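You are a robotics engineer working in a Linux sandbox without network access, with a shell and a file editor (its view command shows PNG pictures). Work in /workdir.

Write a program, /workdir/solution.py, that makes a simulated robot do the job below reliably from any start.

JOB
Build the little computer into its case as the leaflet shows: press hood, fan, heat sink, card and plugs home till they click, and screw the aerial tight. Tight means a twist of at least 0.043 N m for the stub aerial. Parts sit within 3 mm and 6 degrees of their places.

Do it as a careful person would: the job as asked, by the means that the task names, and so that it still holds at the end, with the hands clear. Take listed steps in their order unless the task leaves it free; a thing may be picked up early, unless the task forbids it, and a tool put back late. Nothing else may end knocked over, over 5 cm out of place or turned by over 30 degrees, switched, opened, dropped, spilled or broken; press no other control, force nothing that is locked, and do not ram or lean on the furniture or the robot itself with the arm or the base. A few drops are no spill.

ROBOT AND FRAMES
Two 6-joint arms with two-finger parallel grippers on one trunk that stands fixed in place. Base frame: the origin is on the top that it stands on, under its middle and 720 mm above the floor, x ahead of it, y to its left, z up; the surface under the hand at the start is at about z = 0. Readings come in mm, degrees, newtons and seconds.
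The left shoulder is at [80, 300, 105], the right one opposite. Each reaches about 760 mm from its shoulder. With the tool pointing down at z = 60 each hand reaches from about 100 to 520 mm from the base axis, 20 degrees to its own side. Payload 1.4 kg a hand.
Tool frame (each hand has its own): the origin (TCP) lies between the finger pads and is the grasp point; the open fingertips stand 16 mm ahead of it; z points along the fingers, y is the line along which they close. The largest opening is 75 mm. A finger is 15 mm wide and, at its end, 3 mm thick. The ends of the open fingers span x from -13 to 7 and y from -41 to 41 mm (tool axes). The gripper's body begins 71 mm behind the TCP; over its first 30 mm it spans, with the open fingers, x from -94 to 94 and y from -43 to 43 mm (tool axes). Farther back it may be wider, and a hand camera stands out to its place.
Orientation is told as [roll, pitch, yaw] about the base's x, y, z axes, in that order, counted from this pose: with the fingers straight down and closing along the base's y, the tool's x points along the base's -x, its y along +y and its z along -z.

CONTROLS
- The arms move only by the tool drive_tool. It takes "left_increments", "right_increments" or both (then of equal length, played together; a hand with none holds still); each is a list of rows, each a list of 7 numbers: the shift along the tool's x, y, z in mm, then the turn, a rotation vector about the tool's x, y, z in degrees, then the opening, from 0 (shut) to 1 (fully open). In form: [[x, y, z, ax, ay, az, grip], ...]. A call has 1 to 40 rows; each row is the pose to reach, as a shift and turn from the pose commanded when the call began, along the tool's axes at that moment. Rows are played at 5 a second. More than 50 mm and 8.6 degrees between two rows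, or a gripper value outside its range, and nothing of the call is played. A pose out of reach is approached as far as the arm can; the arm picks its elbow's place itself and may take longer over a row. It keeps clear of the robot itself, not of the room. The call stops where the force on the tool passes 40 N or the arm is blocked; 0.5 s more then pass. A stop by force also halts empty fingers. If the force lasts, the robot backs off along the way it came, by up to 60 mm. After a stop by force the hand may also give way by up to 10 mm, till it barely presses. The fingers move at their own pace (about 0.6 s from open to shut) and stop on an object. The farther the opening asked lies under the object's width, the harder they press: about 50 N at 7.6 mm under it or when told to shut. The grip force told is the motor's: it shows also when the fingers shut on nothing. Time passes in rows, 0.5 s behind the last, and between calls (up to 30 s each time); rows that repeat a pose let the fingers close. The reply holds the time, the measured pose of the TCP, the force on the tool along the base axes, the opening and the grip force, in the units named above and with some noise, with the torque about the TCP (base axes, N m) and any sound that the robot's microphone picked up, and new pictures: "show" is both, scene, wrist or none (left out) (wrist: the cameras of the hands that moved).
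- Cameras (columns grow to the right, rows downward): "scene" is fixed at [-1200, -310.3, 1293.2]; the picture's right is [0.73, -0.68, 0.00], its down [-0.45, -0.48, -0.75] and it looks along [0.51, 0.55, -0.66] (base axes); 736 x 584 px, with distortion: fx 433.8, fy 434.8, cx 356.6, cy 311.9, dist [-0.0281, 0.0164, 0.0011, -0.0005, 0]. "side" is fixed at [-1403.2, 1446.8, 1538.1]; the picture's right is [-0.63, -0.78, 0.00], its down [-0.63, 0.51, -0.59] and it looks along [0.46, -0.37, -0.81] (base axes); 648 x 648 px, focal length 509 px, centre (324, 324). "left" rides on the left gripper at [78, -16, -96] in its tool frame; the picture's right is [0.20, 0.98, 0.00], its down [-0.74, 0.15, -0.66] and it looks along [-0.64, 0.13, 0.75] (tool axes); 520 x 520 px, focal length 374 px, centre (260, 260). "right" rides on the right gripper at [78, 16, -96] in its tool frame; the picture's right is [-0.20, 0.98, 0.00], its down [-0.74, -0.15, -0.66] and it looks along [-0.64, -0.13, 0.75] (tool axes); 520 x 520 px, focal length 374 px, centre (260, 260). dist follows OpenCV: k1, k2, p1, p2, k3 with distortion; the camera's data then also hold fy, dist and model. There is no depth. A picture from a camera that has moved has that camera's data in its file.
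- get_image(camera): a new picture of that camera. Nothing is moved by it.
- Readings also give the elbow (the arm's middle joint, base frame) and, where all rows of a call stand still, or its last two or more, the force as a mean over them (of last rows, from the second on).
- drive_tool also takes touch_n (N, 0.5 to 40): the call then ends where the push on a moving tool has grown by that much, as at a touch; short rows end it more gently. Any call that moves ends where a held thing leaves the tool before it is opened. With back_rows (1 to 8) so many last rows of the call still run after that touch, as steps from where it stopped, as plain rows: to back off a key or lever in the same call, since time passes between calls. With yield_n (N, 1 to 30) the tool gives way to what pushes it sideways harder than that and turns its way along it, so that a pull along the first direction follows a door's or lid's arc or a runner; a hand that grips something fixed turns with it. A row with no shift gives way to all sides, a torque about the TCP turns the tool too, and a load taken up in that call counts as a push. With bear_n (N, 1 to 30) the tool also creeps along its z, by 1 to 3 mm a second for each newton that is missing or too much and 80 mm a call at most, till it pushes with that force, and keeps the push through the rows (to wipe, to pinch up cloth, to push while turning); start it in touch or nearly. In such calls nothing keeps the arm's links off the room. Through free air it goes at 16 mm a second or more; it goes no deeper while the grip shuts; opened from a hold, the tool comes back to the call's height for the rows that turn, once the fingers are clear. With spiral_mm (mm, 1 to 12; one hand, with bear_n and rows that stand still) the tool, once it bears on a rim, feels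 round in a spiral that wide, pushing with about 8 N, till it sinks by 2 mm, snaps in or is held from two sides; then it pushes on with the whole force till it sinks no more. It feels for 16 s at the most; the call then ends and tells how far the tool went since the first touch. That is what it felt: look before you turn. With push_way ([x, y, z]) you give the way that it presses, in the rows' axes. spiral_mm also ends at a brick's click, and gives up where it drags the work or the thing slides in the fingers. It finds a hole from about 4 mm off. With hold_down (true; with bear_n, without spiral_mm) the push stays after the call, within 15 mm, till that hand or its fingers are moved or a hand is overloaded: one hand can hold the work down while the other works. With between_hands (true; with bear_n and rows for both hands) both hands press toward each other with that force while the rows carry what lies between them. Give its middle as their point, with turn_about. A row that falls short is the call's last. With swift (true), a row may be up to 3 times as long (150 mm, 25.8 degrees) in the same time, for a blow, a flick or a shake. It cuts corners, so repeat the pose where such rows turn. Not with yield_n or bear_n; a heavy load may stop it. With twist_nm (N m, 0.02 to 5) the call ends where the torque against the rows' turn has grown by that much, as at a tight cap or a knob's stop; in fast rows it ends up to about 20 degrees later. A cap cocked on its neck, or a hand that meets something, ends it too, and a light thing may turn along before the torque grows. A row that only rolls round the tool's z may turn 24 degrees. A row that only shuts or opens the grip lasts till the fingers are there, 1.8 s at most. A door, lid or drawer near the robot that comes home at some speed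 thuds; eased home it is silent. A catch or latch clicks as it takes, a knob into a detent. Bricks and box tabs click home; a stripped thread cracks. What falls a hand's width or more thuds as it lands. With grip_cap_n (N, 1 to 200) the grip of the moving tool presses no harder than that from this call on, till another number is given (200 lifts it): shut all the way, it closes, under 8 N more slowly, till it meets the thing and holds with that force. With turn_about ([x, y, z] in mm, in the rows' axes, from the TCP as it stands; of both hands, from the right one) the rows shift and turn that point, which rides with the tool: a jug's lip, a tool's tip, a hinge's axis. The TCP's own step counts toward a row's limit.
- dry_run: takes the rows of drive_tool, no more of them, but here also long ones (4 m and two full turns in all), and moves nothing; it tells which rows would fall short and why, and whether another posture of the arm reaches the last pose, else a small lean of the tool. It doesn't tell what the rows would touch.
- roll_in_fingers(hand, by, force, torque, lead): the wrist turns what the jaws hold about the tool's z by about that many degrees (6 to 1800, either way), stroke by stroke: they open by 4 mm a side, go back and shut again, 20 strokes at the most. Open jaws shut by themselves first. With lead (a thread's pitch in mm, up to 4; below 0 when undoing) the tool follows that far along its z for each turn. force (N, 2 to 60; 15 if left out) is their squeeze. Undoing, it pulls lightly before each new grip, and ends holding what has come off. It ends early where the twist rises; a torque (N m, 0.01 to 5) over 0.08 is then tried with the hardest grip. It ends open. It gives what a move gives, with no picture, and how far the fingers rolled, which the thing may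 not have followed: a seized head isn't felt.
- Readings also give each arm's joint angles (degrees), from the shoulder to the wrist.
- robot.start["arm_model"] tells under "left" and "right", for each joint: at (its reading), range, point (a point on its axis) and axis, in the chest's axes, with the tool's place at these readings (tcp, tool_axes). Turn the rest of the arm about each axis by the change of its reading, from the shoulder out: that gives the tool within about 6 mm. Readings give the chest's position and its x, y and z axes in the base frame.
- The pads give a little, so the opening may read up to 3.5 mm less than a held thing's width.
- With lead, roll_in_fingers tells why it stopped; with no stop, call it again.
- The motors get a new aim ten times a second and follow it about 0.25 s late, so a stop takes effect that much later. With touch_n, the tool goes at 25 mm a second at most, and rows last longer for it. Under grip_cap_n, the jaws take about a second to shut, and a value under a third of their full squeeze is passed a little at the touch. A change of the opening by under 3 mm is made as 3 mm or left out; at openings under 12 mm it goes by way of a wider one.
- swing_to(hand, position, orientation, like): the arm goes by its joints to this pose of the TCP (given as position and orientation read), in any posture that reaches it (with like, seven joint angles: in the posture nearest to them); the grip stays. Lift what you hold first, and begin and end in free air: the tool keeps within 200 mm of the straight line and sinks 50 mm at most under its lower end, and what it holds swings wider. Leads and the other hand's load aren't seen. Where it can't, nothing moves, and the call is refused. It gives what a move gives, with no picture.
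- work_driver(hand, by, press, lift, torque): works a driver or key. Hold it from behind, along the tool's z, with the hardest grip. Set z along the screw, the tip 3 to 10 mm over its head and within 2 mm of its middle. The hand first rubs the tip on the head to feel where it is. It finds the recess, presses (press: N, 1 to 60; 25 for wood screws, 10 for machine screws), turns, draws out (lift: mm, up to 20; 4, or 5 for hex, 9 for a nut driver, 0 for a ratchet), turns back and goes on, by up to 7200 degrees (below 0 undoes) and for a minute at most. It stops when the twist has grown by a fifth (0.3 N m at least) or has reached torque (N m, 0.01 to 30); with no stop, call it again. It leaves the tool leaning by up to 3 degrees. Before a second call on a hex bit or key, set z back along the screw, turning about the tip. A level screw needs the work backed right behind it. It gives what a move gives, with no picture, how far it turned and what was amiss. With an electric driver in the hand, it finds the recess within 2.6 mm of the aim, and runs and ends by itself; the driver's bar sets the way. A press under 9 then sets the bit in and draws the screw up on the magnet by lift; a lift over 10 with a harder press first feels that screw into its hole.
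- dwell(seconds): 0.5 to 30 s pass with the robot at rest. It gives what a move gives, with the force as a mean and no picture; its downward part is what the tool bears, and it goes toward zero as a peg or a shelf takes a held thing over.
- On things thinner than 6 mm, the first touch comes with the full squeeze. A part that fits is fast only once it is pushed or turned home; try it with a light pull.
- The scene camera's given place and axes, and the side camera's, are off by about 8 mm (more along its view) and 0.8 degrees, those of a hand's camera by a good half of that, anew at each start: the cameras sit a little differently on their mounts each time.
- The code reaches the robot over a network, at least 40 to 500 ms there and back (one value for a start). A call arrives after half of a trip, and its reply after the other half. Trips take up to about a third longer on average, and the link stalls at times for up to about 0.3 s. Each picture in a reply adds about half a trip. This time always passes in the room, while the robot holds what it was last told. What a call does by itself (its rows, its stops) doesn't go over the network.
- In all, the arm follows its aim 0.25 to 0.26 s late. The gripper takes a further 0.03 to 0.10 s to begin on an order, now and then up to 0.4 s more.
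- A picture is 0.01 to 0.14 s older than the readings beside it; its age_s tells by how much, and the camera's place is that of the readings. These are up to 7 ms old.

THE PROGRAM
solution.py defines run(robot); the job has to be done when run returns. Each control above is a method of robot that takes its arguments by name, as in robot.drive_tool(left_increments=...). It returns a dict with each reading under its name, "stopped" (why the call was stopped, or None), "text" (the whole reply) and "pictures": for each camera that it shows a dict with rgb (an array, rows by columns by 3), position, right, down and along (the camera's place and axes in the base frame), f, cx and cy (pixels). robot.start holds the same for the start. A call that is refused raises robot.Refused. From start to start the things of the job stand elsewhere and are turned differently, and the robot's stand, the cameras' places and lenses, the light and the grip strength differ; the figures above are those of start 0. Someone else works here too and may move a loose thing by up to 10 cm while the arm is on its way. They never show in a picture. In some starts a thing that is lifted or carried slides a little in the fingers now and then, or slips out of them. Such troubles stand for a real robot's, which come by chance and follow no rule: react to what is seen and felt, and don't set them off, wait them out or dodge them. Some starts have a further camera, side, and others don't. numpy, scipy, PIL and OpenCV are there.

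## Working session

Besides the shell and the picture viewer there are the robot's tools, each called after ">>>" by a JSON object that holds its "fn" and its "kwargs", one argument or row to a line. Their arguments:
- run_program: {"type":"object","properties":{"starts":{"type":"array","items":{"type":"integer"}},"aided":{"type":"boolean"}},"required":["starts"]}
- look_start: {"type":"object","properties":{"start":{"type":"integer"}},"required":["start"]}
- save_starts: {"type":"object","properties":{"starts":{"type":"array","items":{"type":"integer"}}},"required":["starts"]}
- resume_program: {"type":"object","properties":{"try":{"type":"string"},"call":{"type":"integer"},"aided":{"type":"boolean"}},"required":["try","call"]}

Start 0 reads:
time_s: 0.0
left_position: [398.1, 294.8, 106.8]
left_orientation: [-0.6, 0.2, 0.2]
left_ft_force: [-0.5, 0.5, -0.4]
left_wrist_torque: [0.02, 0.0, 0.0]
left_opening: 75.1
left_finger_force: 0.2
left_joint angles: [0.5, 24.8, 0.0, 78.5, 76.9, 89.4, 0.7]
left_elbow: [191.1, 299.0, 344.9]
right_position: [398.3, -294.3, 124.9]
right_orientation: [0.5, 0.4, -0.1]
right_ft_force: [-0.3, 0.0, 0.4]
right_wrist_torque: [0.05, -0.04, -0.02]
right_opening: 75.1
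right_finger_force: 0.0
right_joint angles: [0.6, 25.3, 0.0, 73.7, 81.4, 89.5, 0.7]
right_elbow: [193.1, -297.9, 344.0]
chest position: [-0.0, 0.0, 105.0]
chest axes: [[1.0, 0.0, 0.0], [0.0, 1.0, 0.0], [0.0, 0.0, 1.0]]
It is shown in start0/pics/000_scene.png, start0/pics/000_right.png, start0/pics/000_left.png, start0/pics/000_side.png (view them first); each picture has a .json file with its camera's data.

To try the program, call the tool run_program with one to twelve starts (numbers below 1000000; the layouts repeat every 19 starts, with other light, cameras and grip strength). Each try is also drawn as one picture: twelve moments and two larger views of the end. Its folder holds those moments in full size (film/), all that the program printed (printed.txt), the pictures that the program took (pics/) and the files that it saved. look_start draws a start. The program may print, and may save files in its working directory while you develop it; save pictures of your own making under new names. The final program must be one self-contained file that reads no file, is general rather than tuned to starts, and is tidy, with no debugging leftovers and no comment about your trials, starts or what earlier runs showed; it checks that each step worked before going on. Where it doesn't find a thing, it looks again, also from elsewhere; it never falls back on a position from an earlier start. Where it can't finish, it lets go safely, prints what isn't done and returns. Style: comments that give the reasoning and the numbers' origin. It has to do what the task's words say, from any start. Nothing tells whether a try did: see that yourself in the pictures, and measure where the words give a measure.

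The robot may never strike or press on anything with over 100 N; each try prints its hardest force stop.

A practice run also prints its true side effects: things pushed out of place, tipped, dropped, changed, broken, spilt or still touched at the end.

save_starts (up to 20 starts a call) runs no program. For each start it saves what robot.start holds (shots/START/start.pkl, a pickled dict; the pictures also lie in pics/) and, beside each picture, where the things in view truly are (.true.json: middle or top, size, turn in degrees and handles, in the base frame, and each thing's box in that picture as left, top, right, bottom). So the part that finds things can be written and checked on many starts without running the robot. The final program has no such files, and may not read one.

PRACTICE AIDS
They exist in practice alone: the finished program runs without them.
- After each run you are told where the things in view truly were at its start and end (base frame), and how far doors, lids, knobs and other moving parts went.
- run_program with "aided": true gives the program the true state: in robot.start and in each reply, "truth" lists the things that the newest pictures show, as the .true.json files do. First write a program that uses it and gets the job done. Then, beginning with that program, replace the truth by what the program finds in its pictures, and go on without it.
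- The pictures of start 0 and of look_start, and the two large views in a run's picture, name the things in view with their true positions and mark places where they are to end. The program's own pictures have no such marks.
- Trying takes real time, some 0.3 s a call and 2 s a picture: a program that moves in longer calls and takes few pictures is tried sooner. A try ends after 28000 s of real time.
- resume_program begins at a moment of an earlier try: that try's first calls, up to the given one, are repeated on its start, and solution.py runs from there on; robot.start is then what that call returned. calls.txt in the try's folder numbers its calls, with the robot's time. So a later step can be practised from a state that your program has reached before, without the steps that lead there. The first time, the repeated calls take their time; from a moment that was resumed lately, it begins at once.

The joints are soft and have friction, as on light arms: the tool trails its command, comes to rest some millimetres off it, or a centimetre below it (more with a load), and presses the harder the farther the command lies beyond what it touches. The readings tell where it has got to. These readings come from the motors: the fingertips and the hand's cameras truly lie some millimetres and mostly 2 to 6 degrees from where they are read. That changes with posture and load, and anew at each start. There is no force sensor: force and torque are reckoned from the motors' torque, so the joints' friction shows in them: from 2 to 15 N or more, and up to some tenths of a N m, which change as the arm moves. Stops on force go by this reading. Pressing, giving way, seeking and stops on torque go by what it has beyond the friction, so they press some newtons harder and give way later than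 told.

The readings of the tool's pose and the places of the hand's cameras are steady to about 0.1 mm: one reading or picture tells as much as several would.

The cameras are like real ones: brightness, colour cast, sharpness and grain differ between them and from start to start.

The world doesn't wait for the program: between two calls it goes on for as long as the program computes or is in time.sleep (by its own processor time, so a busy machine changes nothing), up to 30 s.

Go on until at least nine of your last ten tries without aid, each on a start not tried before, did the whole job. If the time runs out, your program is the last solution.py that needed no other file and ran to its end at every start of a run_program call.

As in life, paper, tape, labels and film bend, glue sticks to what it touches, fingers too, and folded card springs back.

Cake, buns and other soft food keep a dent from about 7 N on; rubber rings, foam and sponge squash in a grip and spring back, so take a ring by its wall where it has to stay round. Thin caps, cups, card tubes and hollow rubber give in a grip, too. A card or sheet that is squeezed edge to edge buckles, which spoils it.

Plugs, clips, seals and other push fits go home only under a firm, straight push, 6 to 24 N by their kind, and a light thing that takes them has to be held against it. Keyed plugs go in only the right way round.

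```bash
cd /workdir; ls -laR . | head -100; nproc; free -g; python3 -c "import sys,cv2,scipy,numpy; print(sys.version, cv2.__version__, scipy.__version__, numpy.__version__)"; pip list 2>/dev/null
```

```text
.:
total 16
drwxr-xr-x  4 agent agent 4096 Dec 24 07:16 .
drwxr-xr-x 22 root  root  4096 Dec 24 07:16 ..
drwxr-xr-x  2 agent agent 4096 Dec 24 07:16 pics
drwxr-xr-x  3 agent agent 4096 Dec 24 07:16 start0

./pics:
total 8
drwxr-xr-x 2 agent agent 4096 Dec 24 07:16 .
drwxr-xr-x 4 agent agent 4096 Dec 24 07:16 ..

./start0:
total 12
drwxr-xr-x 3 agent agent 4096 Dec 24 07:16 .
drwxr-xr-x 4 agent agent 4096 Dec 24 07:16 ..
drwxr-xr-x 2 agent agent 4096 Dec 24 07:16 pics

./start0/pics:
total 1772
drwxr-xr-x 2 agent agent   4096 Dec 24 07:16 .
drwxr-xr-x 3 agent agent   4096 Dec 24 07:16 ..
-rw-r--r-- 1 agent agent    194 Jan  1  1970 000_left.json
-rw-r--r-- 1 agent agent 256058 Jan  1  1970 000_left.png
-rw-r--r-- 1 agent agent    197 Jan  1  1970 000_right.json
-rw-r--r-- 1 agent agent 288105 Jan  1  1970 000_right.png
-rw-r--r-- 1 agent agent    276 Jan  1  1970 000_scene.json
-rw-r--r-- 1 agent agent 672220 Jan  1  1970 000_scene.png
-rw-r--r-- 1 agent agent    199 Jan  1  1970 000_side.json
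-rw-r--r-- 1 agent agent 563773 Jan  1  1970 000_side.png
2
               total        used        free      shared  buff/cache   available
Mem:               3           0           3           0           0           3
Swap:              0           0           0
3.13.15 (main, Aug  5 2026, 12:25:43) [GCC 15.3.0] 4.12.0 1.16.1 2.3.5
```

View /workdir/start0/pics/000_scene.png

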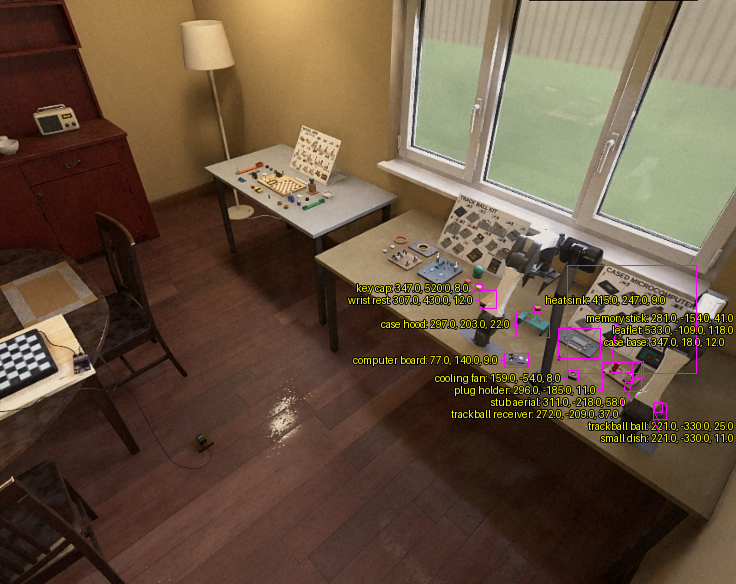

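View /workdir/start0/pics/000_right.png

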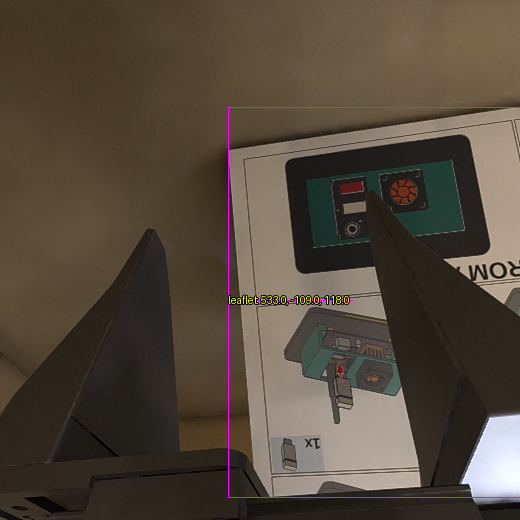

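View /workdir/start0/pics/000_left.png

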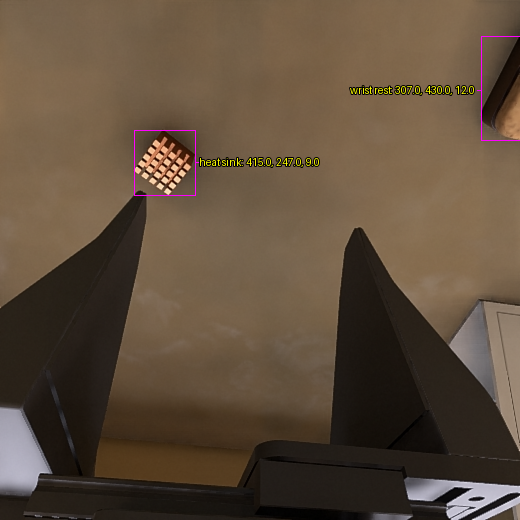

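View /workdir/start0/pics/000_side.png

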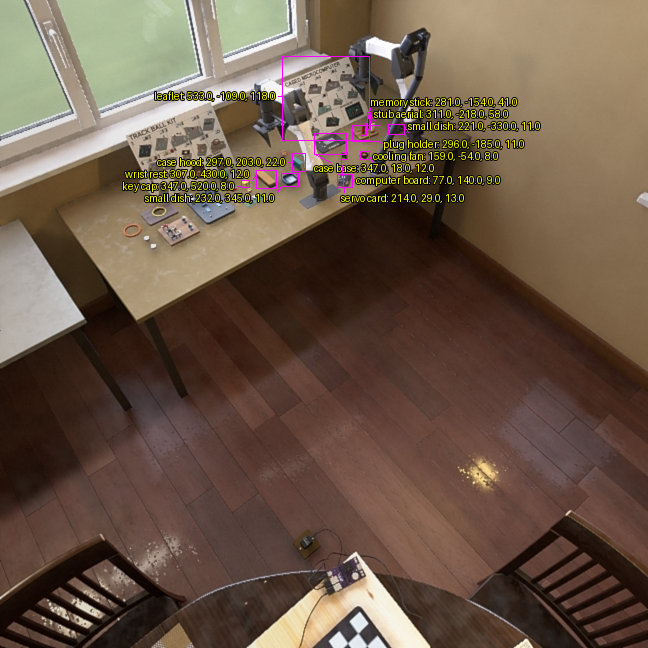

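>>> {"fn": "save_starts", "kwargs": {
  "starts": [0,1,2,3,4,5,6,7,8,9,10,11,12,13,14,15,16,17,18,19]
}}

```text
shots/0: start.pkl, pics/000_scene.true.json, pics/000_right.true.json, pics/000_left.true.json, pics/000_side.true.json
shots/1: start.pkl, pics/000_scene.true.json, pics/000_right.true.json, pics/000_left.true.json, pics/000_side.true.json
shots/2: start.pkl, pics/000_scene.true.json, pics/000_right.true.json, pics/000_left.true.json, pics/000_side.true.json
shots/3: start.pkl, pics/000_scene.true.json, pics/000_right.true.json, pics/000_left.true.json, pics/000_side.true.json
shots/4: start.pkl, pics/000_scene.true.json, pics/000_right.true.json, pics/000_left.true.json, pics/000_side.true.json
shots/5: start.pkl, pics/000_scene.true.json, pics/000_right.true.json, pics/000_left.true.json, pics/000_side.true.json
shots/6: start.pkl, pics/000_scene.true.json, pics/000_right.true.json, pics/000_left.true.json, pics/000_side.true.json
shots/7: start.pkl, pics/000_scene.true.json, pics/000_right.true.json, pics/000_left.true.json, pics/000_side.true.json
shots/8: start.pkl, pics/000_scene.true.json, pics/000_right.true.json, pics/000_left.true.json, pics/000_side.true.json
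shots/9: start.pkl, pics/000_scene.true.json, pics/000_right.true.json, pics/000_left.true.json, pics/000_side.true.json
shots/10: start.pkl, pics/000_scene.true.json, pics/000_right.true.json, pics/000_left.true.json, pics/000_side.true.json
shots/11: start.pkl, pics/000_scene.true.json, pics/000_right.true.json, pics/000_left.true.json, pics/000_side.true.json
shots/12: start.pkl, pics/000_scene.true.json, pics/000_right.true.json, pics/000_left.true.json, pics/000_side.true.json
shots/13: start.pkl, pics/000_scene.true.json, pics/000_right.true.json, pics/000_left.true.json, pics/000_side.true.json
shots/14: start.pkl, pics/000_scene.true.json, pics/000_right.true.json, pics/000_left.true.json, pics/000_side.true.json
shots/15: start.pkl, pics/000_scene.true.json, pics/000_right.true.json, pics/000_left.true.json, pics/000_side.true.json
shots/16: start.pkl, pics/000_scene.true.json, pics/000_right.true.json, pics/000_left.true.json, pics/000_side.true.json
shots/17: start.pkl, pics/000_scene.true.json, pics/000_right.true.json, pics/000_left.true.json, pics/000_side.true.json
shots/18: start.pkl, pics/000_scene.true.json, pics/000_right.true.json, pics/000_left.true.json, pics/000_side.true.json
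shots/19: start.pkl, pics/000_scene.true.json, pics/000_right.true.json, pics/000_left.true.json, pics/000_side.true.json
```

```bash
cd /workdir; cat start0/pics/*.json; python3 -m pip list 2>/dev/null; python3 -c "
import pkgutil
print(sorted(m.name for m in pkgutil.iter_modules() if not m.name.startswith('_')))"; which gcc g++ cc clang; df -h .
```

```text
{"position": [320.2, 279.6, 203.6], "right": [-0.2079, 0.9781, -0.0115], "down": [0.7398, 0.1649, 0.6523], "along": [0.64, 0.1271, -0.7579], "f": 373.7, "cx": 260.0, "cy": 260.0, "age_s": 0.081}{"position": [320.0, -279.4, 222.4], "right": [0.2026, 0.9793, 0.0046], "down": [0.7432, -0.1568, 0.6504], "along": [0.6377, -0.1283, -0.7595], "f": 373.7, "cx": 260.0, "cy": 260.0, "age_s": 0.092}{"position": [-1200.0, -310.3, 1293.2], "right": [0.7332, -0.68, 0.0], "down": [-0.4491, -0.4843, -0.7508], "along": [0.5105, 0.5505, -0.6605], "f": 433.8, "cx": 356.6, "cy": 311.9, "fy": 434.8, "dist": [-0.0281, 0.0164, 0.0011, -0.0005, 0], "model": "radial", "age_s": 0.089}{"position": [-1403.2, 1446.8, 1538.1], "right": [-0.6293, -0.7772, 0.0], "down": [-0.6287, 0.5091, -0.5878], "along": [0.4569, -0.3699, -0.809], "f": 509.1, "cx": 324.0, "cy": 324.0, "age_s": 0.078}['OpenGL', 'PIL', 'abc', 'absl', 'antigravity', 'argparse', 'array', 'ast', 'asyncio', 'base64', 'bdb', 'binascii', 'bisect', 'bz2', 'cProfile', 'calendar', 'cmath', 'cmd', 'code', 'codecs', 'codeop', 'collections', 'colorsys', 'compileall', 'concurrent', 'configparser', 'contextlib', 'contextvars', 'copy', 'copyreg', 'csv', 'ctypes', 'curses', 'cv2', 'dataclasses', 'datetime', 'dbm', 'decimal', 'difflib', 'dis', 'doctest', 'email', 'encodings', 'ensurepip', 'enum', 'etils', 'fcntl', 'filecmp', 'fileinput', 'fnmatch', 'fractions', 'fsspec', 'ftplib', 'functools', 'genericpath',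 'getopt', 'getpass', 'gettext', 'glfw', 'glob', 'graphlib', 'grp', 'gzip', 'hashlib', 'heapq', 'hmac', 'html', 'http', 'idlelib', 'imaplib', 'importlib', 'importlib_resources', 'inspect', 'io', 'ipaddress', 'json', 'keyword', 'linecache', 'locale', 'logging', 'lzma', 'mailbox', 'math', 'mimetypes', 'mmap', 'modulefinder', 'mujoco', 'multiprocessing', 'netrc', 'ntpath', 'nturl2path', 'numbers', 'numpy', 'opcode', 'operator', 'optparse', 'os', 'pathlib', 'pdb', 'pickle', 'pickletools', 'pkgutil', 'platform', 'plistlib', 'poplib', 'posixpath', 'pprint', 'profile', 'pstats', 'pty', 'py_compile', 'pyclbr', 'pydoc', 'pydoc_data', 'pyexpat', 'queue', 'quopri', 'random', 're', 'readline', 'reprlib', 'resource', 'rlcompleter', 'robot_link', 'runpy', 'sched', 'scipy', 'secrets', 'select', 'selectors', 'shelve', 'shlex', 'shutil', 'signal', 'site', 'smtplib', 'socket', 'socketserver', 'sqlite3', 'sre_compile', 'sre_constants', 'sre_parse', 'ssl', 'stat', 'statistics', 'string', 'stringprep', 'struct', 'subprocess', 'symtable', 'sysconfig', 'syslog', 'tabnanny', 'tarfile', 'tempfile', 'termios', 'test', 'textwrap', 'this', 'threading', 'timeit', 'tkinter', 'token', 'tokenize', 'tomllib', 'trace', 'traceback', 'tracemalloc', 'tty', 'turtle', 'turtledemo', 'types', 'typing', 'typing_extensions', 'unicodedata', 'unittest', 'urllib', 'uuid', 'venv', 'warnings', 'wave', 'weakref', 'webbrowser', 'wsgiref', 'xml', 'xmlrpc', 'xxlimited', 'xxlimited_35', 'xxsubtype', 'zipapp', 'zipfile', 'zipimport', 'zipp', 'zlib', 'zoneinfo']
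Filesystem      Size  Used Avail Use% Mounted on
/dev/vda        252G  1.5G   80G   2% /which: no gcc in (/usr/local/sbin:/usr/local/bin:/usr/sbin:/usr/bin:/sbin:/bin)
which: no g++ in (/usr/local/sbin:/usr/local/bin:/usr/sbin:/usr/bin:/sbin:/bin)
which: no cc in (/usr/local/sbin:/usr/local/bin:/usr/sbin:/usr/bin:/sbin:/bin)
which: no clang in (/usr/local/sbin:/usr/local/bin:/usr/sbin:/usr/bin:/sbin:/bin)
```

```bash
cd /workdir; ls shots/0 shots/0/pics; for c in scene side left right; do echo $c; cat shots/0/pics/000_$c.true.json; echo; done; python3 -c "
import pickle
d=pickle.load(open('shots/0/start.pkl','rb'))
for k,v in d.items():
    if k!='pictures': print(k, v)
    else:
        for c,p in v.items(): print(c,{a:(b if a!='rgb' else b.shape) for a,b in p.items()})
"
```

```text
shots/0:
pics
start.pkl

shots/0/pics:
000_left.json
000_left.png
000_left.true.json
000_right.json
000_right.png
000_right.true.json
000_scene.json
000_scene.png
000_scene.true.json
000_side.json
000_side.png
000_side.true.json
scene
{"time_s": 0.0, "things": [{"name": "case base", "centre": [347.0, 18.0, 12.0], "size": [150.0, 100.0, 23.0], "yaw": -91.0, "tilt": 0, "foot_top_z": [0.0, 23.0], "box": [558, 328, 600, 358]}, {"name": "computer board", "centre": [77.0, 140.0, 9.0], "size": [88.0, 56.0, 17.0], "yaw": 129.0, "tilt": 0, "foot_top_z": [0.0, 17.0], "box": [504, 353, 528, 367]}, {"name": "heat sink", "centre": [415.0, 247.0, 9.0], "size": [22.0, 22.0, 18.0], "yaw": -121.0, "tilt": 0, "foot_top_z": [0.0, 18.0], "box": [534, 305, 541, 312]}, {"name": "servo card", "centre": [214.0, 29.0, 13.0], "size": [33.0, 8.0, 25.0], "yaw": 20.0, "tilt": 0, "foot_top_z": [0.0, 25.0]}, {"name": "case hood", "centre": [297.0, 203.0, 22.0], "size": [118.0, 59.0, 44.0], "yaw": 93.0, "tilt": 0, "foot_top_z":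 [0.0, 44.0], "box": [516, 311, 549, 337]}, {"name": "cooling fan", "centre": [159.0, -54.0, 8.0], "size": [34.0, 34.0, 15.0], "yaw": -70.0, "tilt": 0, "foot_top_z": [0.0, 15.0], "box": [567, 370, 578, 381]}, {"name": "stub aerial", "centre": [311.0, -218.0, 58.0], "size": [12.0, 12.0, 92.0], "yaw": -99.0, "tilt": 0, "foot_top_z": [12.0, 104.0], "box": [632, 361, 643, 378]}, {"name": "trackball receiver", "centre": [272.0, -209.0, 37.0], "size": [18.0, 8.0, 49.0], "yaw": -99.0, "tilt": 0, "foot_top_z": [12.0, 61.0], "box": [625, 372, 633, 382]}, {"name": "memory stick", "centre": [281.0, -154.0, 41.0], "size": [18.0, 8.0, 57.0], "yaw": -99.0, "tilt": 0, "foot_top_z": [12.0, 69.0], "box": [611, 361, 621, 372]}, {"name": "wrist rest", "centre": [307.0, 430.0, 12.0], "size": [120.0, 38.0, 24.0], "yaw": 0.0, "tilt": 0, "foot_top_z": [0.0, 24.0], "box": [479, 290, 496, 308]}, {"name": "plug holder", "centre": [296.0, -185.0, 11.0], "size": [110.0, 80.0, 22.0], "yaw": -99.0, "tilt": 0, "foot_top_z": [0.0, 22.0], "box": [602, 362, 641, 391]}, {"name": "small dish", "centre": [232.0, 345.0, 11.0], "size": [66.0, 66.0, 22.0], "yaw": -90.0, "tilt": 0, "foot_top_z": [0.0, 22.0]}, {"name": "trackball ball", "centre": [221.0, -330.0, 25.0], "size": [40.0, 40.0, 40.0], "yaw": 10.0, "tilt": 0, "foot_top_z": [5.0, 45.0], "box": [654, 402, 662, 412]}, {"name": "small dish", "centre": [221.0, -330.0, 11.0], "size": [66.0, 66.0, 22.0], "yaw": -92.0, "tilt": 0, "foot_top_z": [0.0, 22.0], "box": [653, 403, 666, 419]}, {"name": "leaflet", "centre": [533.0, -109.0, 118.0], "size": [420.0, 235.0, 236.0], "yaw": -90.0, "tilt": 0, "foot_top_z": [0.0, 236.0], "box": [567, 265, 696, 373]}, {"name": "key cap", "centre": [347.0, 520.0, 8.0], "size": [26.0, 26.0, 15.0], "yaw": -90.0, "tilt": 0, "foot_top_z":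 [0.0, 15.0], "box": [475, 284, 482, 291]}]}
side
{"time_s": 0.0, "things": [{"name": "case base", "centre": [347.0, 18.0, 12.0], "size": [150.0, 100.0, 23.0], "yaw": -91.0, "tilt": 0, "foot_top_z": [0.0, 23.0], "box": [314, 133, 346, 154]}, {"name": "computer board", "centre": [77.0, 140.0, 9.0], "size": [88.0, 56.0, 17.0], "yaw": 129.0, "tilt": 0, "foot_top_z": [0.0, 17.0], "box": [337, 174, 352, 187]}, {"name": "heat sink", "centre": [415.0, 247.0, 9.0], "size": [22.0, 22.0, 18.0], "yaw": -121.0, "tilt": 0, "foot_top_z": [0.0, 18.0]}, {"name": "servo card", "centre": [214.0, 29.0, 13.0], "size": [33.0, 8.0, 25.0], "yaw": 20.0, "tilt": 0, "foot_top_z": [0.0, 25.0], "box": [341, 152, 347, 159]}, {"name": "case hood", "centre": [297.0, 203.0, 22.0], "size": [118.0, 59.0, 44.0], "yaw": 93.0, "tilt": 0, "foot_top_z": [0.0, 44.0], "box": [292, 153, 305, 171]}, {"name": "cooling fan", "centre": [159.0, -54.0, 8.0], "size": [34.0, 34.0, 15.0], "yaw": -70.0, "tilt": 0, "foot_top_z": [0.0, 15.0], "box": [360, 151, 369, 159]}, {"name": "stub aerial", "centre": [311.0, -218.0, 58.0], "size": [12.0, 12.0, 92.0], "yaw": -99.0, "tilt": 0, "foot_top_z": [12.0, 104.0], "box": [367, 112, 370, 129]}, {"name": "trackball receiver", "centre": [272.0, -209.0, 37.0], "size": [18.0, 8.0, 49.0], "yaw": -99.0, "tilt": 0, "foot_top_z": [12.0, 61.0]}, {"name": "memory stick", "centre": [281.0, -154.0, 41.0], "size": [18.0, 8.0, 57.0], "yaw": -99.0, "tilt": 0, "foot_top_z": [12.0, 69.0], "box": [361, 125, 366, 135]}, {"name": "wrist rest", "centre": [307.0, 430.0, 12.0], "size": [120.0, 38.0, 24.0], "yaw": 0.0, "tilt": 0, "foot_top_z": [0.0, 24.0], "box": [256, 170, 276, 188]}, {"name": "plug holder", "centre": [296.0, -185.0, 11.0], "size": [110.0, 80.0, 22.0], "yaw": -99.0, "tilt": 0, "foot_top_z":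 [0.0, 22.0], "box": [352, 125, 379, 141]}, {"name": "small dish", "centre": [232.0, 345.0, 11.0], "size": [66.0, 66.0, 22.0], "yaw": -90.0, "tilt": 0, "foot_top_z": [0.0, 22.0], "box": [281, 173, 298, 186]}, {"name": "trackball ball", "centre": [221.0, -330.0, 25.0], "size": [40.0, 40.0, 40.0], "yaw": 10.0, "tilt": 0, "foot_top_z": [5.0, 45.0]}, {"name": "small dish", "centre": [221.0, -330.0, 11.0], "size": [66.0, 66.0, 22.0], "yaw": -92.0, "tilt": 0, "foot_top_z": [0.0, 22.0], "box": [388, 124, 404, 134]}, {"name": "leaflet", "centre": [533.0, -109.0, 118.0], "size": [420.0, 235.0, 236.0], "yaw": -90.0, "tilt": 0, "foot_top_z": [0.0, 236.0], "box": [282, 56, 369, 140]}, {"name": "key cap", "centre": [347.0, 520.0, 8.0], "size": [26.0, 26.0, 15.0], "yaw": -90.0, "tilt": 0, "foot_top_z": [0.0, 15.0], "box": [241, 180, 249, 187]}]}
left
{"time_s": 0.0, "things": [{"name": "case base", "centre": [347.0, 18.0, 12.0], "size": [150.0, 100.0, 23.0], "yaw": -91.0, "tilt": 0, "foot_top_z": [0.0, 23.0]}, {"name": "computer board", "centre": [77.0, 140.0, 9.0], "size": [88.0, 56.0, 17.0], "yaw": 129.0, "tilt": 0, "foot_top_z": [0.0, 17.0]}, {"name": "heat sink", "centre": [415.0, 247.0, 9.0], "size": [22.0, 22.0, 18.0], "yaw": -121.0, "tilt": 0, "foot_top_z": [0.0, 18.0], "box": [134, 130, 195, 195]}, {"name": "servo card", "centre": [214.0, 29.0, 13.0], "size": [33.0, 8.0, 25.0], "yaw": 20.0, "tilt": 0, "foot_top_z": [0.0, 25.0]}, {"name": "case hood", "centre": [297.0, 203.0, 22.0], "size": [118.0, 59.0, 44.0], "yaw": 93.0, "tilt": 0, "foot_top_z": [0.0, 44.0]}, {"name": "cooling fan", "centre": [159.0, -54.0, 8.0], "size": [34.0, 34.0, 15.0], "yaw": -70.0, "tilt": 0, "foot_top_z": [0.0, 15.0]}, {"name": "stub aerial", "centre": [311.0, -218.0, 58.0], "size": [12.0, 12.0, 92.0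], "yaw": -99.0, "tilt": 0, "foot_top_z": [12.0, 104.0]}, {"name": "trackball receiver", "centre": [272.0, -209.0, 37.0], "size": [18.0, 8.0, 49.0], "yaw": -99.0, "tilt": 0, "foot_top_z": [12.0, 61.0]}, {"name": "memory stick", "centre": [281.0, -154.0, 41.0], "size": [18.0, 8.0, 57.0], "yaw": -99.0, "tilt": 0, "foot_top_z": [12.0, 69.0]}, {"name": "wrist rest", "centre": [307.0, 430.0, 12.0], "size": [120.0, 38.0, 24.0], "yaw": 0.0, "tilt": 0, "foot_top_z": [0.0, 24.0], "box": [481, 36, 520, 140]}, {"name": "plug holder", "centre": [296.0, -185.0, 11.0], "size": [110.0, 80.0, 22.0], "yaw": -99.0, "tilt": 0, "foot_top_z": [0.0, 22.0]}, {"name": "small dish", "centre": [232.0, 345.0, 11.0], "size": [66.0, 66.0, 22.0], "yaw": -90.0, "tilt": 0, "foot_top_z": [0.0, 22.0]}, {"name": "trackball ball", "centre": [221.0, -330.0, 25.0], "size": [40.0, 40.0, 40.0], "yaw": 10.0, "tilt": 0, "foot_top_z": [5.0, 45.0]}, {"name": "small dish", "centre": [221.0, -330.0, 11.0], "size": [66.0, 66.0, 22.0], "yaw": -92.0, "tilt": 0, "foot_top_z": [0.0, 22.0]}, {"name": "leaflet", "centre": [533.0, -109.0, 118.0], "size": [420.0, 235.0, 236.0], "yaw": -90.0, "tilt": 0, "foot_top_z": [0.0, 236.0]}, {"name": "key cap", "centre": [347.0, 520.0, 8.0], "size": [26.0, 26.0, 15.0], "yaw": -90.0, "tilt": 0, "foot_top_z": [0.0, 15.0]}]}
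right
{"time_s": 0.0, "things": [{"name": "case base", "centre": [347.0, 18.0, 12.0], "size": [150.0, 100.0, 23.0], "yaw": -91.0, "tilt": 0, "foot_top_z": [0.0, 23.0]}, {"name": "computer board", "centre": [77.0, 140.0, 9.0], "size": [88.0, 56.0, 17.0], "yaw": 129.0, "tilt": 0, "foot_top_z": [0.0, 17.0]}, {"name": "heat sink", "centre": [415.0, 247.0, 9.0], "size": [22.0, 22.0, 18.0], "yaw": -121.0, "tilt": 0, "foot_top_z": [0.0, 18.0]}, {"name": "servo card", "centre": [214.0, 29.0, 13.0], "size": [33.0, 8.0, 25.0], "yaw": 20.0, "tilt": 0, "foot_top_z": [0.0, 25.0]}, {"name": "case hood", "centre": [297.0, 203.0, 22.0], "size": [118.0, 59.0, 44.0], "yaw": 93.0, "tilt": 0, "foot_top_z": [0.0, 44.0]}, {"name": "cooling fan", "centre": [159.0, -54.0, 8.0], "size": [34.0, 34.0, 15.0], "yaw": -70.0, "tilt": 0, "foot_top_z": [0.0, 15.0]}, {"name": "stub aerial", "centre": [311.0, -218.0, 58.0], "size": [12.0, 12.0, 92.0], "yaw": -99.0, "tilt": 0, "foot_top_z": [12.0, 104.0]}, {"name": "trackball receiver", "centre": [272.0, -209.0, 37.0], "size": [18.0, 8.0, 49.0], "yaw": -99.0, "tilt": 0, "foot_top_z": [12.0, 61.0]}, {"name": "memory stick", "centre": [281.0, -154.0, 41.0], "size": [18.0, 8.0, 57.0], "yaw": -99.0, "tilt": 0, "foot_top_z": [12.0, 69.0]}, {"name": "wrist rest", "centre": [307.0, 430.0, 12.0], "size": [120.0, 38.0, 24.0], "yaw": 0.0, "tilt": 0, "foot_top_z": [0.0, 24.0]}, {"name": "plug holder", "centre": [296.0, -185.0, 11.0], "size": [110.0, 80.0, 22.0], "yaw": -99.0, "tilt": 0, "foot_top_z": [0.0, 22.0]}, {"name": "small dish", "centre": [232.0, 345.0, 11.0], "size": [66.0, 66.0, 22.0], "yaw": -90.0, "tilt": 0, "foot_top_z": [0.0, 22.0]}, {"name": "trackball ball", "centre": [221.0, -330.0, 25.0], "size": [40.0, 40.0, 40.0], "yaw": 10.0, "tilt": 0, "foot_top_z":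 [5.0, 45.0]}, {"name": "small dish", "centre": [221.0, -330.0, 11.0], "size": [66.0, 66.0, 22.0], "yaw": -92.0, "tilt": 0, "foot_top_z": [0.0, 22.0]}, {"name": "leaflet", "centre": [533.0, -109.0, 118.0], "size": [420.0, 235.0, 236.0], "yaw": -90.0, "tilt": 0, "foot_top_z": [0.0, 236.0], "box": [228, 107, 520, 497]}, {"name": "key cap", "centre": [347.0, 520.0, 8.0], "size": [26.0, 26.0, 15.0], "yaw": -90.0, "tilt": 0, "foot_top_z": [0.0, 15.0]}]}
stopped None
text time_s: 0.0
left_position: [398.1, 294.8, 106.8]
left_orientation: [-0.6, 0.2, 0.2]
left_ft_force: [-0.5, 0.5, -0.4]
left_wrist_torque: [0.02, 0.0, 0.0]
left_opening: 75.1
left_finger_force: 0.2
left_joint angles: [0.5, 24.8, 0.0, 78.5, 76.9, 89.4, 0.7]
left_elbow: [191.1, 299.0, 344.9]
right_position: [398.3, -294.3, 124.9]
right_orientation: [0.5, 0.4, -0.1]
right_ft_force: [-0.3, 0.0, 0.4]
right_wrist_torque: [0.05, -0.04, -0.02]
right_opening: 75.1
right_finger_force: 0.0
right_joint angles: [0.6, 25.3, 0.0, 73.7, 81.4, 89.5, 0.7]
right_elbow: [193.1, -297.9, 344.0]
chest position: [-0.0, 0.0, 105.0]
chest axes: [[1.0, 0.0, 0.0], [0.0, 1.0, 0.0], [0.0, 0.0, 1.0]]
time_s 0.0
left_position [398.1, 294.8, 106.8]
left_orientation [-0.6, 0.2, 0.2]
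left_ft_force [-0.5, 0.5, -0.4]
left_wrist_torque [0.02, 0.0, 0.0]
left_opening 75.1
left_finger_force 0.2
left_joint angles [0.5, 24.8, 0.0, 78.5, 76.9, 89.4, 0.7]
left_elbow [191.1, 299.0, 344.9]
right_position [398.3, -294.3, 124.9]
right_orientation [0.5, 0.4, -0.1]
right_ft_force [-0.3, 0.0, 0.4]
right_wrist_torque [0.05, -0.04, -0.02]
right_opening 75.1
right_finger_force 0.0
right_joint angles [0.6, 25.3, 0.0, 73.7, 81.4, 89.5, 0.7]
right_elbow [193.1, -297.9, 344.0]
chest position [-0.0, 0.0, 105.0]
chest axes [[1.0, 0.0, 0.0], [0.0, 1.0, 0.0], [0.0, 0.0, 1.0]]
scene {'position': array([-1200. ,  -310.3,  1293.2]), 'right': array([ 0.7332, -0.68  ,  0.    ]), 'down': array([-0.4491, -0.4843, -0.7508]), 'along': array([ 0.5105,  0.5505, -0.6605]), 'f': 433.8, 'cx': 356.6, 'cy': 311.9, 'fy': 434.8, 'dist': array([-0.0281,  0.0164,  0.0011, -0.0005,  0.    ]), 'model': 'radial', 'age_s': 0.089, 'rgb': (584, 736, 3)}
right {'position': array([ 320. , -279.4,  222.4]), 'right': array([0.2026, 0.9793, 0.0046]), 'down': array([ 0.7432, -0.1568,  0.6504]), 'along': array([ 0.6377, -0.1283, -0.7595]), 'f': 373.7, 'cx': 260.0, 'cy': 260.0, 'age_s': 0.092, 'rgb': (520, 520, 3)}
left {'position': array([320.2, 279.6, 203.6]), 'right': array([-0.2079,  0.9781, -0.0115]), 'down': array([0.7398, 0.1649, 0.6523]), 'along': array([ 0.64  ,  0.1271, -0.7579]), 'f': 373.7, 'cx': 260.0, 'cy': 260.0, 'age_s': 0.081, 'rgb': (520, 520, 3)}
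side {'position': array([-1403.2,  1446.8,  1538.1]), 'right': array([-0.6293, -0.7772,  0.    ]), 'down': array([-0.6287,  0.5091, -0.5878]), 'along': array([ 0.4569, -0.3699, -0.809 ]), 'f': 509.1, 'cx': 324.0, 'cy': 324.0, 'age_s': 0.078, 'rgb': (648, 648, 3)}
arm_model {'left': {'at': [0.52, 24.77, 0.0, 78.49, 76.92, 89.38, 0.72], 'range': [[-148.0, 173.0], [-88.0, 118.0], [0.0, 0.0], [2.0, 175.0], [-88.0, 88.0], [2.0, 178.0], [-118.0, 118.0]], 'point': [[60.0, 300.0, -40.9], [80.0, 299.8, 0.0], [80.0, 299.8, 0.0], [190.6, 298.8, 239.7], [442.8, 296.5, 241.9], [482.1, 296.2, 167.8], [442.5, 296.2, 132.6]], 'axis': [[0.0, 0.0, -1.0], [0.009, 1.0, 0.0], [0.0, 0.0, 0.0], [0.009, 1.0, 0.0], [0.009, 1.0, 0.0], [1.0, -0.009, -0.0032], [0.0033, 0.0108, 0.9999]], 'slides': [False, False, False, False, False, False, False], 'tcp': [398.1, 294.6, 1.8], 'tool_axes': [[-1.0, -0.0036, 0.0034], [-0.0037, 0.9999, -0.0108], [-0.0033, -0.0108, -0.9999]]}, 'right': {'at': [0.64, 25.25, 0.0, 73.72, 81.43, 89.54, 0.72], 'range': [[-148.0, 173.0], [-88.0, 118.0], [0.0, 0.0], [2.0, 175.0], [-88.0, 88.0], [2.0, 178.0], [-118.0, 118.0]], 'point': [[60.0, -300.0, -40.9], [80.0, -299.8, 0.0], [80.0, -299.8, 0.0], [192.6, -298.5, 238.8], [444.0, -295.7, 259.9], [482.9, -295.3, 185.6], [443.2, -295.4, 150.6]], 'axis': [[0.0, 0.0, 1.0], [-0.0112, 0.9999, 0.0], [0.0, 0.0, 0.0], [-0.0112, 0.9999, 0.0], [-0.0112, 0.9999, 0.0], [-0.9999, -0.0112, 0.0071], [-0.0071, 0.0079, -0.9999]], 'slides': [False, False, False, False, False, False, False], 'tcp': [398.3, -294.3, 19.9], 'tool_axes': [[-1.0, 0.0014, 0.0072], [0.0014, 1.0, 0.0079], [-0.0071, 0.0079, -0.9999]]}}
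```

```bash
cd /workdir; python3 -c "
import json,glob,pickle
for s in range(20):
    T={}
    for f in glob.glob(f'shots/{s}/pics/*.true.json'):
        for t in json.load(open(f))['things']:
            T[(t['name'],tuple(t['centre']))]=t
    d=pickle.load(open(f'shots/{s}/start.pkl','rb'))
    print('== start',s, list(d['pictures']), d['left_position'],d['right_position'], d['chest position'])
    for k,t in T.items():
        print('   %-22s'%t['name'],t['centre'],t['size'],t['yaw'],t['tilt'],t['foot_top_z'], {a:b for a,b in t.items() if a not in('name','centre','size','yaw','tilt','foot_top_z','box')} or '')
" > /tmp/lay.txt; head -130 /tmp/lay.txt
```

```text
== start 0 ['scene', 'right', 'left', 'side'] [398.1, 294.8, 106.8] [398.3, -294.3, 124.9] [-0.0, 0.0, 105.0]
   case base              [347.0, 18.0, 12.0] [150.0, 100.0, 23.0] -91.0 0 [0.0, 23.0] 
   computer board         [77.0, 140.0, 9.0] [88.0, 56.0, 17.0] 129.0 0 [0.0, 17.0] 
   heat sink              [415.0, 247.0, 9.0] [22.0, 22.0, 18.0] -121.0 0 [0.0, 18.0] 
   servo card             [214.0, 29.0, 13.0] [33.0, 8.0, 25.0] 20.0 0 [0.0, 25.0] 
   case hood              [297.0, 203.0, 22.0] [118.0, 59.0, 44.0] 93.0 0 [0.0, 44.0] 
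   cooling fan            [159.0, -54.0, 8.0] [34.0, 34.0, 15.0] -70.0 0 [0.0, 15.0] 
   stub aerial            [311.0, -218.0, 58.0] [12.0, 12.0, 92.0] -99.0 0 [12.0, 104.0] 
   trackball receiver     [272.0, -209.0, 37.0] [18.0, 8.0, 49.0] -99.0 0 [12.0, 61.0] 
   memory stick           [281.0, -154.0, 41.0] [18.0, 8.0, 57.0] -99.0 0 [12.0, 69.0] 
   wrist rest             [307.0, 430.0, 12.0] [120.0, 38.0, 24.0] 0.0 0 [0.0, 24.0] 
   plug holder            [296.0, -185.0, 11.0] [110.0, 80.0, 22.0] -99.0 0 [0.0, 22.0] 
   small dish             [232.0, 345.0, 11.0] [66.0, 66.0, 22.0] -90.0 0 [0.0, 22.0] 
   trackball ball         [221.0, -330.0, 25.0] [40.0, 40.0, 40.0] 10.0 0 [5.0, 45.0] 
   small dish             [221.0, -330.0, 11.0] [66.0, 66.0, 22.0] -92.0 0 [0.0, 22.0] 
   leaflet                [533.0, -109.0, 118.0] [420.0, 235.0, 236.0] -90.0 0 [0.0, 236.0] 
   key cap                [347.0, 520.0, 8.0] [26.0, 26.0, 15.0] -90.0 0 [0.0, 15.0] 
== start 1 ['scene', 'right', 'left', 'side'] [397.6, 293.6, 117.7] [397.8, -294.6, 125.0] [0.0, -0.1, 105.2]
   case base              [288.0, -62.0, 12.0] [150.0, 100.0, 23.0] -103.0 0 [0.0, 23.0] 
   computer board         [90.0, 26.0, 9.0] [88.0, 56.0, 17.0] -87.0 0 [0.0, 17.0] 
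   heat sink              [249.0, 114.0, 9.0] [22.0, 22.0, 18.0] 117.0 0 [0.0, 18.0] 
   servo card             [148.0, -135.0, 13.0] [33.0, 8.0, 25.0] 64.0 0 [0.0, 25.0] 
   case hood              [355.0, 101.0, 22.0] [118.0, 59.0, 44.0] 152.0 0 [0.0, 44.0] 
   cooling fan            [166.0, -46.0, 8.0] [34.0, 34.0, 15.0] -168.0 0 [0.0, 15.0] 
   stub aerial            [243.0, -259.0, 58.0] [12.0, 12.0, 92.0] -104.0 0 [12.0, 104.0] 
   memory stick           [218.0, -193.0, 41.0] [18.0, 8.0, 57.0] -104.0 0 [12.0, 69.0] 
   trackball ball         [354.0, -361.0, 25.0] [40.0, 40.0, 40.0] 16.0 0 [5.0, 45.0] 
   small dish             [354.0, -361.0, 11.0] [66.0, 66.0, 22.0] -86.0 0 [0.0, 22.0] 
   wrist rest             [307.0, 380.0, 12.0] [120.0, 38.0, 24.0] 0.0 0 [0.0, 24.0] 
   small dish             [232.0, 295.0, 11.0] [66.0, 66.0, 22.0] -90.0 0 [0.0, 22.0] 
   key cap                [347.0, 470.0, 8.0] [26.0, 26.0, 15.0] -90.0 0 [0.0, 15.0] 
   plug holder            [231.0, -225.0, 11.0] [110.0, 80.0, 22.0] -104.0 0 [0.0, 22.0] 
   resin ball             [427.0, 535.0, 33.0] [52.0, 52.0, 52.0] -90.0 0 [7.0, 59.0] 
   ball rest              [427.0, 535.0, 6.0] [48.0, 48.0, 12.0] -90.0 0 [0.0, 12.0] 
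== start 2 ['scene', 'right', 'left', 'side'] [398.0, 294.3, 115.3] [398.2, -294.2, 123.9] [-0.0, -0.1, 105.0]
   case base              [305.0, 17.0, 12.0] [150.0, 100.0, 23.0] -1.0 0 [0.0, 23.0] 
   computer board         [170.0, 184.0, 9.0] [88.0, 56.0, 17.0] -71.0 0 [0.0, 17.0] 
   heat sink              [117.0, 58.0, 9.0] [22.0, 22.0, 18.0] -34.0 0 [0.0, 18.0] 
   servo card             [350.0, -176.0, 13.0] [33.0, 8.0, 25.0] 155.0 0 [0.0, 25.0] 
   case hood              [450.0, 308.0, 22.0] [118.0, 59.0, 44.0] 88.0 0 [0.0, 44.0] 
   cooling fan            [216.0, -222.0, 8.0] [34.0, 34.0, 15.0] -62.0 0 [0.0, 15.0] 
   stub aerial            [255.0, -139.0, 58.0] [12.0, 12.0, 92.0] -85.0 0 [12.0, 104.0] 
   trackball receiver     [215.0, -141.0, 37.0] [18.0, 8.0, 49.0] -85.0 0 [12.0, 61.0] 
   memory stick           [210.0, -85.0, 41.0] [18.0, 8.0, 57.0] -85.0 0 [12.0, 69.0] 
   trackball ball         [347.0, -312.0, 25.0] [40.0, 40.0, 40.0] -2.0 0 [5.0, 45.0] 
   small dish             [347.0, -312.0, 11.0] [66.0, 66.0, 22.0] -104.0 0 [0.0, 22.0] 
   small dish             [232.0, 395.0, 11.0] [66.0, 66.0, 22.0] -90.0 0 [0.0, 22.0] 
   wrist rest             [307.0, 480.0, 12.0] [120.0, 38.0, 24.0] 0.0 0 [0.0, 24.0] 
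   plug holder            [233.0, -111.0, 11.0] [110.0, 80.0, 22.0] -85.0 0 [0.0, 22.0] 
   key cap                [347.0, 570.0, 8.0] [26.0, 26.0, 15.0] -90.0 0 [0.0, 15.0] 
   leaflet                [589.0, 7.0, 118.0] [420.0, 235.0, 236.0] -96.0 0 [0.0, 236.0] 
== start 3 ['scene', 'right', 'left', 'side'] [397.4, 294.0, 117.4] [397.1, -295.2, 125.0] [0.2, -0.0, 105.0]
   case base              [328.0, -59.0, 12.0] [150.0, 100.0, 23.0] 72.0 0 [0.0, 23.0] 
   computer board         [212.0, 98.0, 9.0] [88.0, 56.0, 17.0] 114.0 0 [0.0, 17.0] 
   servo card             [255.0, -199.0, 13.0] [33.0, 8.0, 25.0] -174.0 0 [0.0, 25.0] 
   case hood              [377.0, 143.0, 22.0] [118.0, 59.0, 44.0] -61.0 0 [0.0, 44.0] 
   cooling fan            [182.0, -151.0, 8.0] [34.0, 34.0, 15.0] -61.0 0 [0.0, 15.0] 
   stub aerial            [321.0, -328.0, 58.0] [12.0, 12.0, 92.0] -86.0 0 [12.0, 104.0] 
   trackball receiver     [281.0, -329.0, 37.0] [18.0, 8.0, 49.0] -86.0 0 [12.0, 61.0] 
   memory stick           [277.0, -273.0, 41.0] [18.0, 8.0, 57.0] -86.0 0 [12.0, 69.0] 
   wrist rest             [307.0, 330.0, 12.0] [120.0, 38.0, 24.0] 0.0 0 [0.0, 24.0] 
   plug holder            [299.0, -300.0, 11.0] [110.0, 80.0, 22.0] -86.0 0 [0.0, 22.0] 
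   key cap                [347.0, 420.0, 8.0] [26.0, 26.0, 15.0] -90.0 0 [0.0, 15.0] 
   trackball ball         [331.0, -426.0, 25.0] [40.0, 40.0, 40.0] 39.0 0 [5.0, 45.0] 
   small dish             [331.0, -426.0, 11.0] [66.0, 66.0, 22.0] -63.0 0 [0.0, 22.0] 
   leaflet                [552.0, -179.0, 118.0] [420.0, 235.0, 236.0] -87.0 0 [0.0, 236.0] 
   small dish             [232.0, 245.0, 11.0] [66.0, 66.0, 22.0] -90.0 0 [0.0, 22.0] 
   key switch             [287.0, 435.0, 11.0] [14.0, 14.0, 21.0] -90.0 0 [0.0, 21.0] 
== start 4 ['scene', 'right', 'left', 'side'] [397.4, 294.4, 117.8] [398.5, -293.7, 125.5] [0.1, -0.1, 105.1]
   case base              [152.0, -57.0, 12.0] [150.0, 100.0, 23.0] 107.0 0 [0.0, 23.0] 
   computer board         [205.0, 189.0, 9.0] [88.0, 56.0, 17.0] 73.0 0 [0.0, 17.0] 
   heat sink              [318.0, 150.0, 9.0] [22.0, 22.0, 18.0] -54.0 0 [0.0, 18.0] 
   servo card             [314.0, 73.0, 13.0] [33.0, 8.0, 25.0] 52.0 0 [0.0, 25.0] 
   case hood              [390.0, 264.0, 22.0] [118.0, 59.0, 44.0] 69.0 0 [0.0, 44.0] 
   cooling fan            [335.0, -31.0, 8.0] [34.0, 34.0, 15.0] 18.0 0 [0.0, 15.0] 
   stub aerial            [325.0, -169.0, 58.0] [12.0, 12.0, 92.0] -96.0 0 [12.0, 104.0] 
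   trackball receiver     [285.0, -162.0, 37.0] [18.0, 8.0, 49.0] -96.0 0 [12.0, 61.0] 
   memory stick           [291.0, -107.0, 41.0] [18.0, 8.0, 57.0] -96.0 0 [12.0, 69.0] 
   trackball ball         [337.0, -336.0, 25.0] [40.0, 40.0, 40.0] -6.0 0 [5.0, 45.0] 
   small dish             [337.0, -336.0, 11.0] [66.0, 66.0, 22.0] -108.0 0 [0.0, 22.0] 
   wrist rest             [307.0, 380.0, 12.0] [120.0, 38.0, 24.0] 0.0 0 [0.0, 24.0] 
   small dish             [232.0, 295.0, 11.0] [66.0, 66.0, 22.0] -90.0 0 [0.0, 22.0] 
   key cap                [347.0, 470.0, 8.0] [26.0, 26.0, 15.0] -90.0 0 [0.0, 15.0] 
   leaflet                [548.0, -141.0, 118.0] [420.0, 235.0, 236.0] -79.0 0 [0.0, 236.0] 
   plug holder            [308.0, -137.0, 11.0] [110.0, 80.0, 22.0] -96.0 0 [0.0, 22.0] 
== start 5 ['scene', 'right', 'left', 'side'] [397.7, 293.8, 117.1] [397.3, -295.1, 124.9] [-0.2, 0.0, 105.0]
   case base              [301.0, -321.0, 12.0] [150.0, 100.0, 23.0] 83.0 0 [0.0, 23.0] 
   computer board         [354.0, -171.0, 9.0] [88.0, 56.0, 17.0] 49.0 0 [0.0, 17.0] 
   heat sink              [132.0, -152.0, 9.0] [22.0, 22.0, 18.0] 59.0 0 [0.0, 18.0] 
   servo card             [144.0, -402.0, 13.0] [33.0, 8.0, 25.0] 165.0 0 [0.0, 25.0] 
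   case hood              [444.0, -30.0, 22.0] [118.0, 59.0, 44.0] 84.0 0 [0.0, 44.0] 
   cooling fan            [203.0, -253.0, 8.0] [34.0, 34.0, 15.0] 54.0 0 [0.0, 15.0] 
   stub aerial            [207.0, -561.0, 58.0] [12.0, 12.0, 92.0] -76.0 0 [12.0, 104.0] 
   trackball receiver     [168.0, -568.0, 37.0] [18.0, 8.0, 49.0] -76.0 0 [12.0, 61.0] 
   memory stick           [154.0, -514.0, 41.0] [18.0, 8.0, 57.0] -76.0 0 [12.0, 69.0] 
   resin ball             [427.0, 235.0, 33.0] [52.0, 52.0, 52.0] -90.0 0 [7.0, 59.0] 
   ball rest              [427.0, 235.0, 6.0] [48.0, 48.0, 12.0] -90.0 0 [0.0, 12.0] 
   key cap                [347.0, 235.0, 8.0] [26.0, 26.0, 15.0] -90.0 0 [0.0, 15.0] 
   trackball base         [311.0, 380.0, 36.0] [150.0, 197.0, 71.0] -90.0 0 [0.0, 71.0] 
   key switch             [287.0, 240.0, 11.0] [14.0, 14.0, 21.0] -90.0 0 [0.0, 21.0] 
   leaflet                [549.0, -361.0, 118.0] [420.0, 235.0, 236.0] -88.0 0 [0.0, 236.0] 
   key cap                [347.0, 170.0, 8.0] [26.0, 26.0, 15.0] -90.0 0 [0.0, 15.0] 
== start 6 ['scene', 'right', 'left', 'side'] [397.9, 294.4, 118.6] [397.7, -293.8, 124.6] [-0.0, -0.1, 105.0]
   case base              [288.0, 92.0, 12.0] [150.0, 100.0, 23.0] 6.0 0 [0.0, 23.0] 
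   computer board         [195.0, 214.0, 9.0] [88.0, 56.0, 17.0] 19.0 0 [0.0, 17.0] 
   heat sink              [150.0, 33.0, 9.0] [22.0, 22.0, 18.0] 28.0 0 [0.0, 18.0] 
   servo card             [319.0, -56.0, 13.0] [33.0, 8.0, 25.0] -3.0 0 [0.0, 25.0] 
   case hood              [366.0, 329.0, 22.0] [118.0, 59.0, 44.0] -88.0 0 [0.0, 44.0] 
   cooling fan            [102.0, -128.0, 8.0] [34.0, 34.0, 15.0] 94.0 0 [0.0, 15.0] 
   stub aerial            [275.0, -198.0, 58.0] [12.0, 12.0, 92.0] -102.0 0 [12.0, 104.0] 
   trackball receiver     [236.0, -188.0, 37.0] [18.0, 8.0, 49.0] -102.0 0 [12.0, 61.0] 
   memory stick           [248.0, -133.0, 41.0] [18.0, 8.0, 57.0] -102.0 0 [12.0, 69.0] 
   trackball ball         [392.0, -305.0, 25.0] [40.0, 40.0, 40.0] 26.0 0 [5.0, 45.0] 
   small dish             [392.0, -305.0, 11.0] [66.0, 66.0, 22.0] -76.0 0 [0.0, 22.0] 
   wrist rest             [307.0, 430.0, 12.0] [120.0, 38.0, 24.0] 0.0 0 [0.0, 24.0] 
   small dish             [232.0, 345.0, 11.0] [66.0, 66.0, 22.0] -90.0 0 [0.0, 22.0] 
   plug holder            [261.0, -165.0, 11.0] [110.0, 80.0, 22.0] -102.0 0 [0.0, 22.0] 
   key cap                [347.0, 520.0, 8.0] [26.0, 26.0, 15.0] -90.0 0 [0.0, 15.0] 
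   leaflet                [548.0, 52.0, 118.0] [420.0, 235.0, 236.0] -90.0 0 [0.0, 236.0] 
== start 7 ['scene', 'right', 'left', 'side'] [397.2, 294.0, 117.2] [398.5, -295.2, 125.3] [-0.0, -0.0, 105.0]
   case base              [276.0, 92.0, 12.0] [150.0, 100.0, 23.0] -173.0 0 [0.0, 23.0] 
   computer board         [81.0, 111.0, 9.0] [88.0, 56.0, 17.0] -52.0 0 [0.0, 17.0] 
   heat sink              [408.0, 99.0, 9.0] [22.0, 22.0, 18.0] 108.0 0 [0.0, 18.0] 
   servo card             [169.0, -56.0, 13.0] [33.0, 8.0, 25.0] -117.0 0 [0.0, 25.0] 
   case hood              [337.0, 233.0, 22.0] [118.0, 59.0, 44.0] 11.0 0 [0.0, 44.0] 
   cooling fan            [403.0, -216.0, 8.0] [34.0, 34.0, 15.0] -134.0 0 [0.0, 15.0] 
   stub aerial            [357.0, -109.0, 58.0] [12.0, 12.0, 92.0] -109.0 0 [12.0, 104.0] 
   trackball receiver     [320.0, -94.0, 37.0] [18.0, 8.0, 49.0] -109.0 0 [12.0, 61.0] 
   memory stick           [338.0, -41.0, 41.0] [18.0, 8.0, 57.0] -109.0 0 [12.0, 69.0] 
   trackball ball         [245.0, -212.0, 25.0] [40.0, 40.0, 40.0] 8.0 0 [5.0, 45.0] 
```

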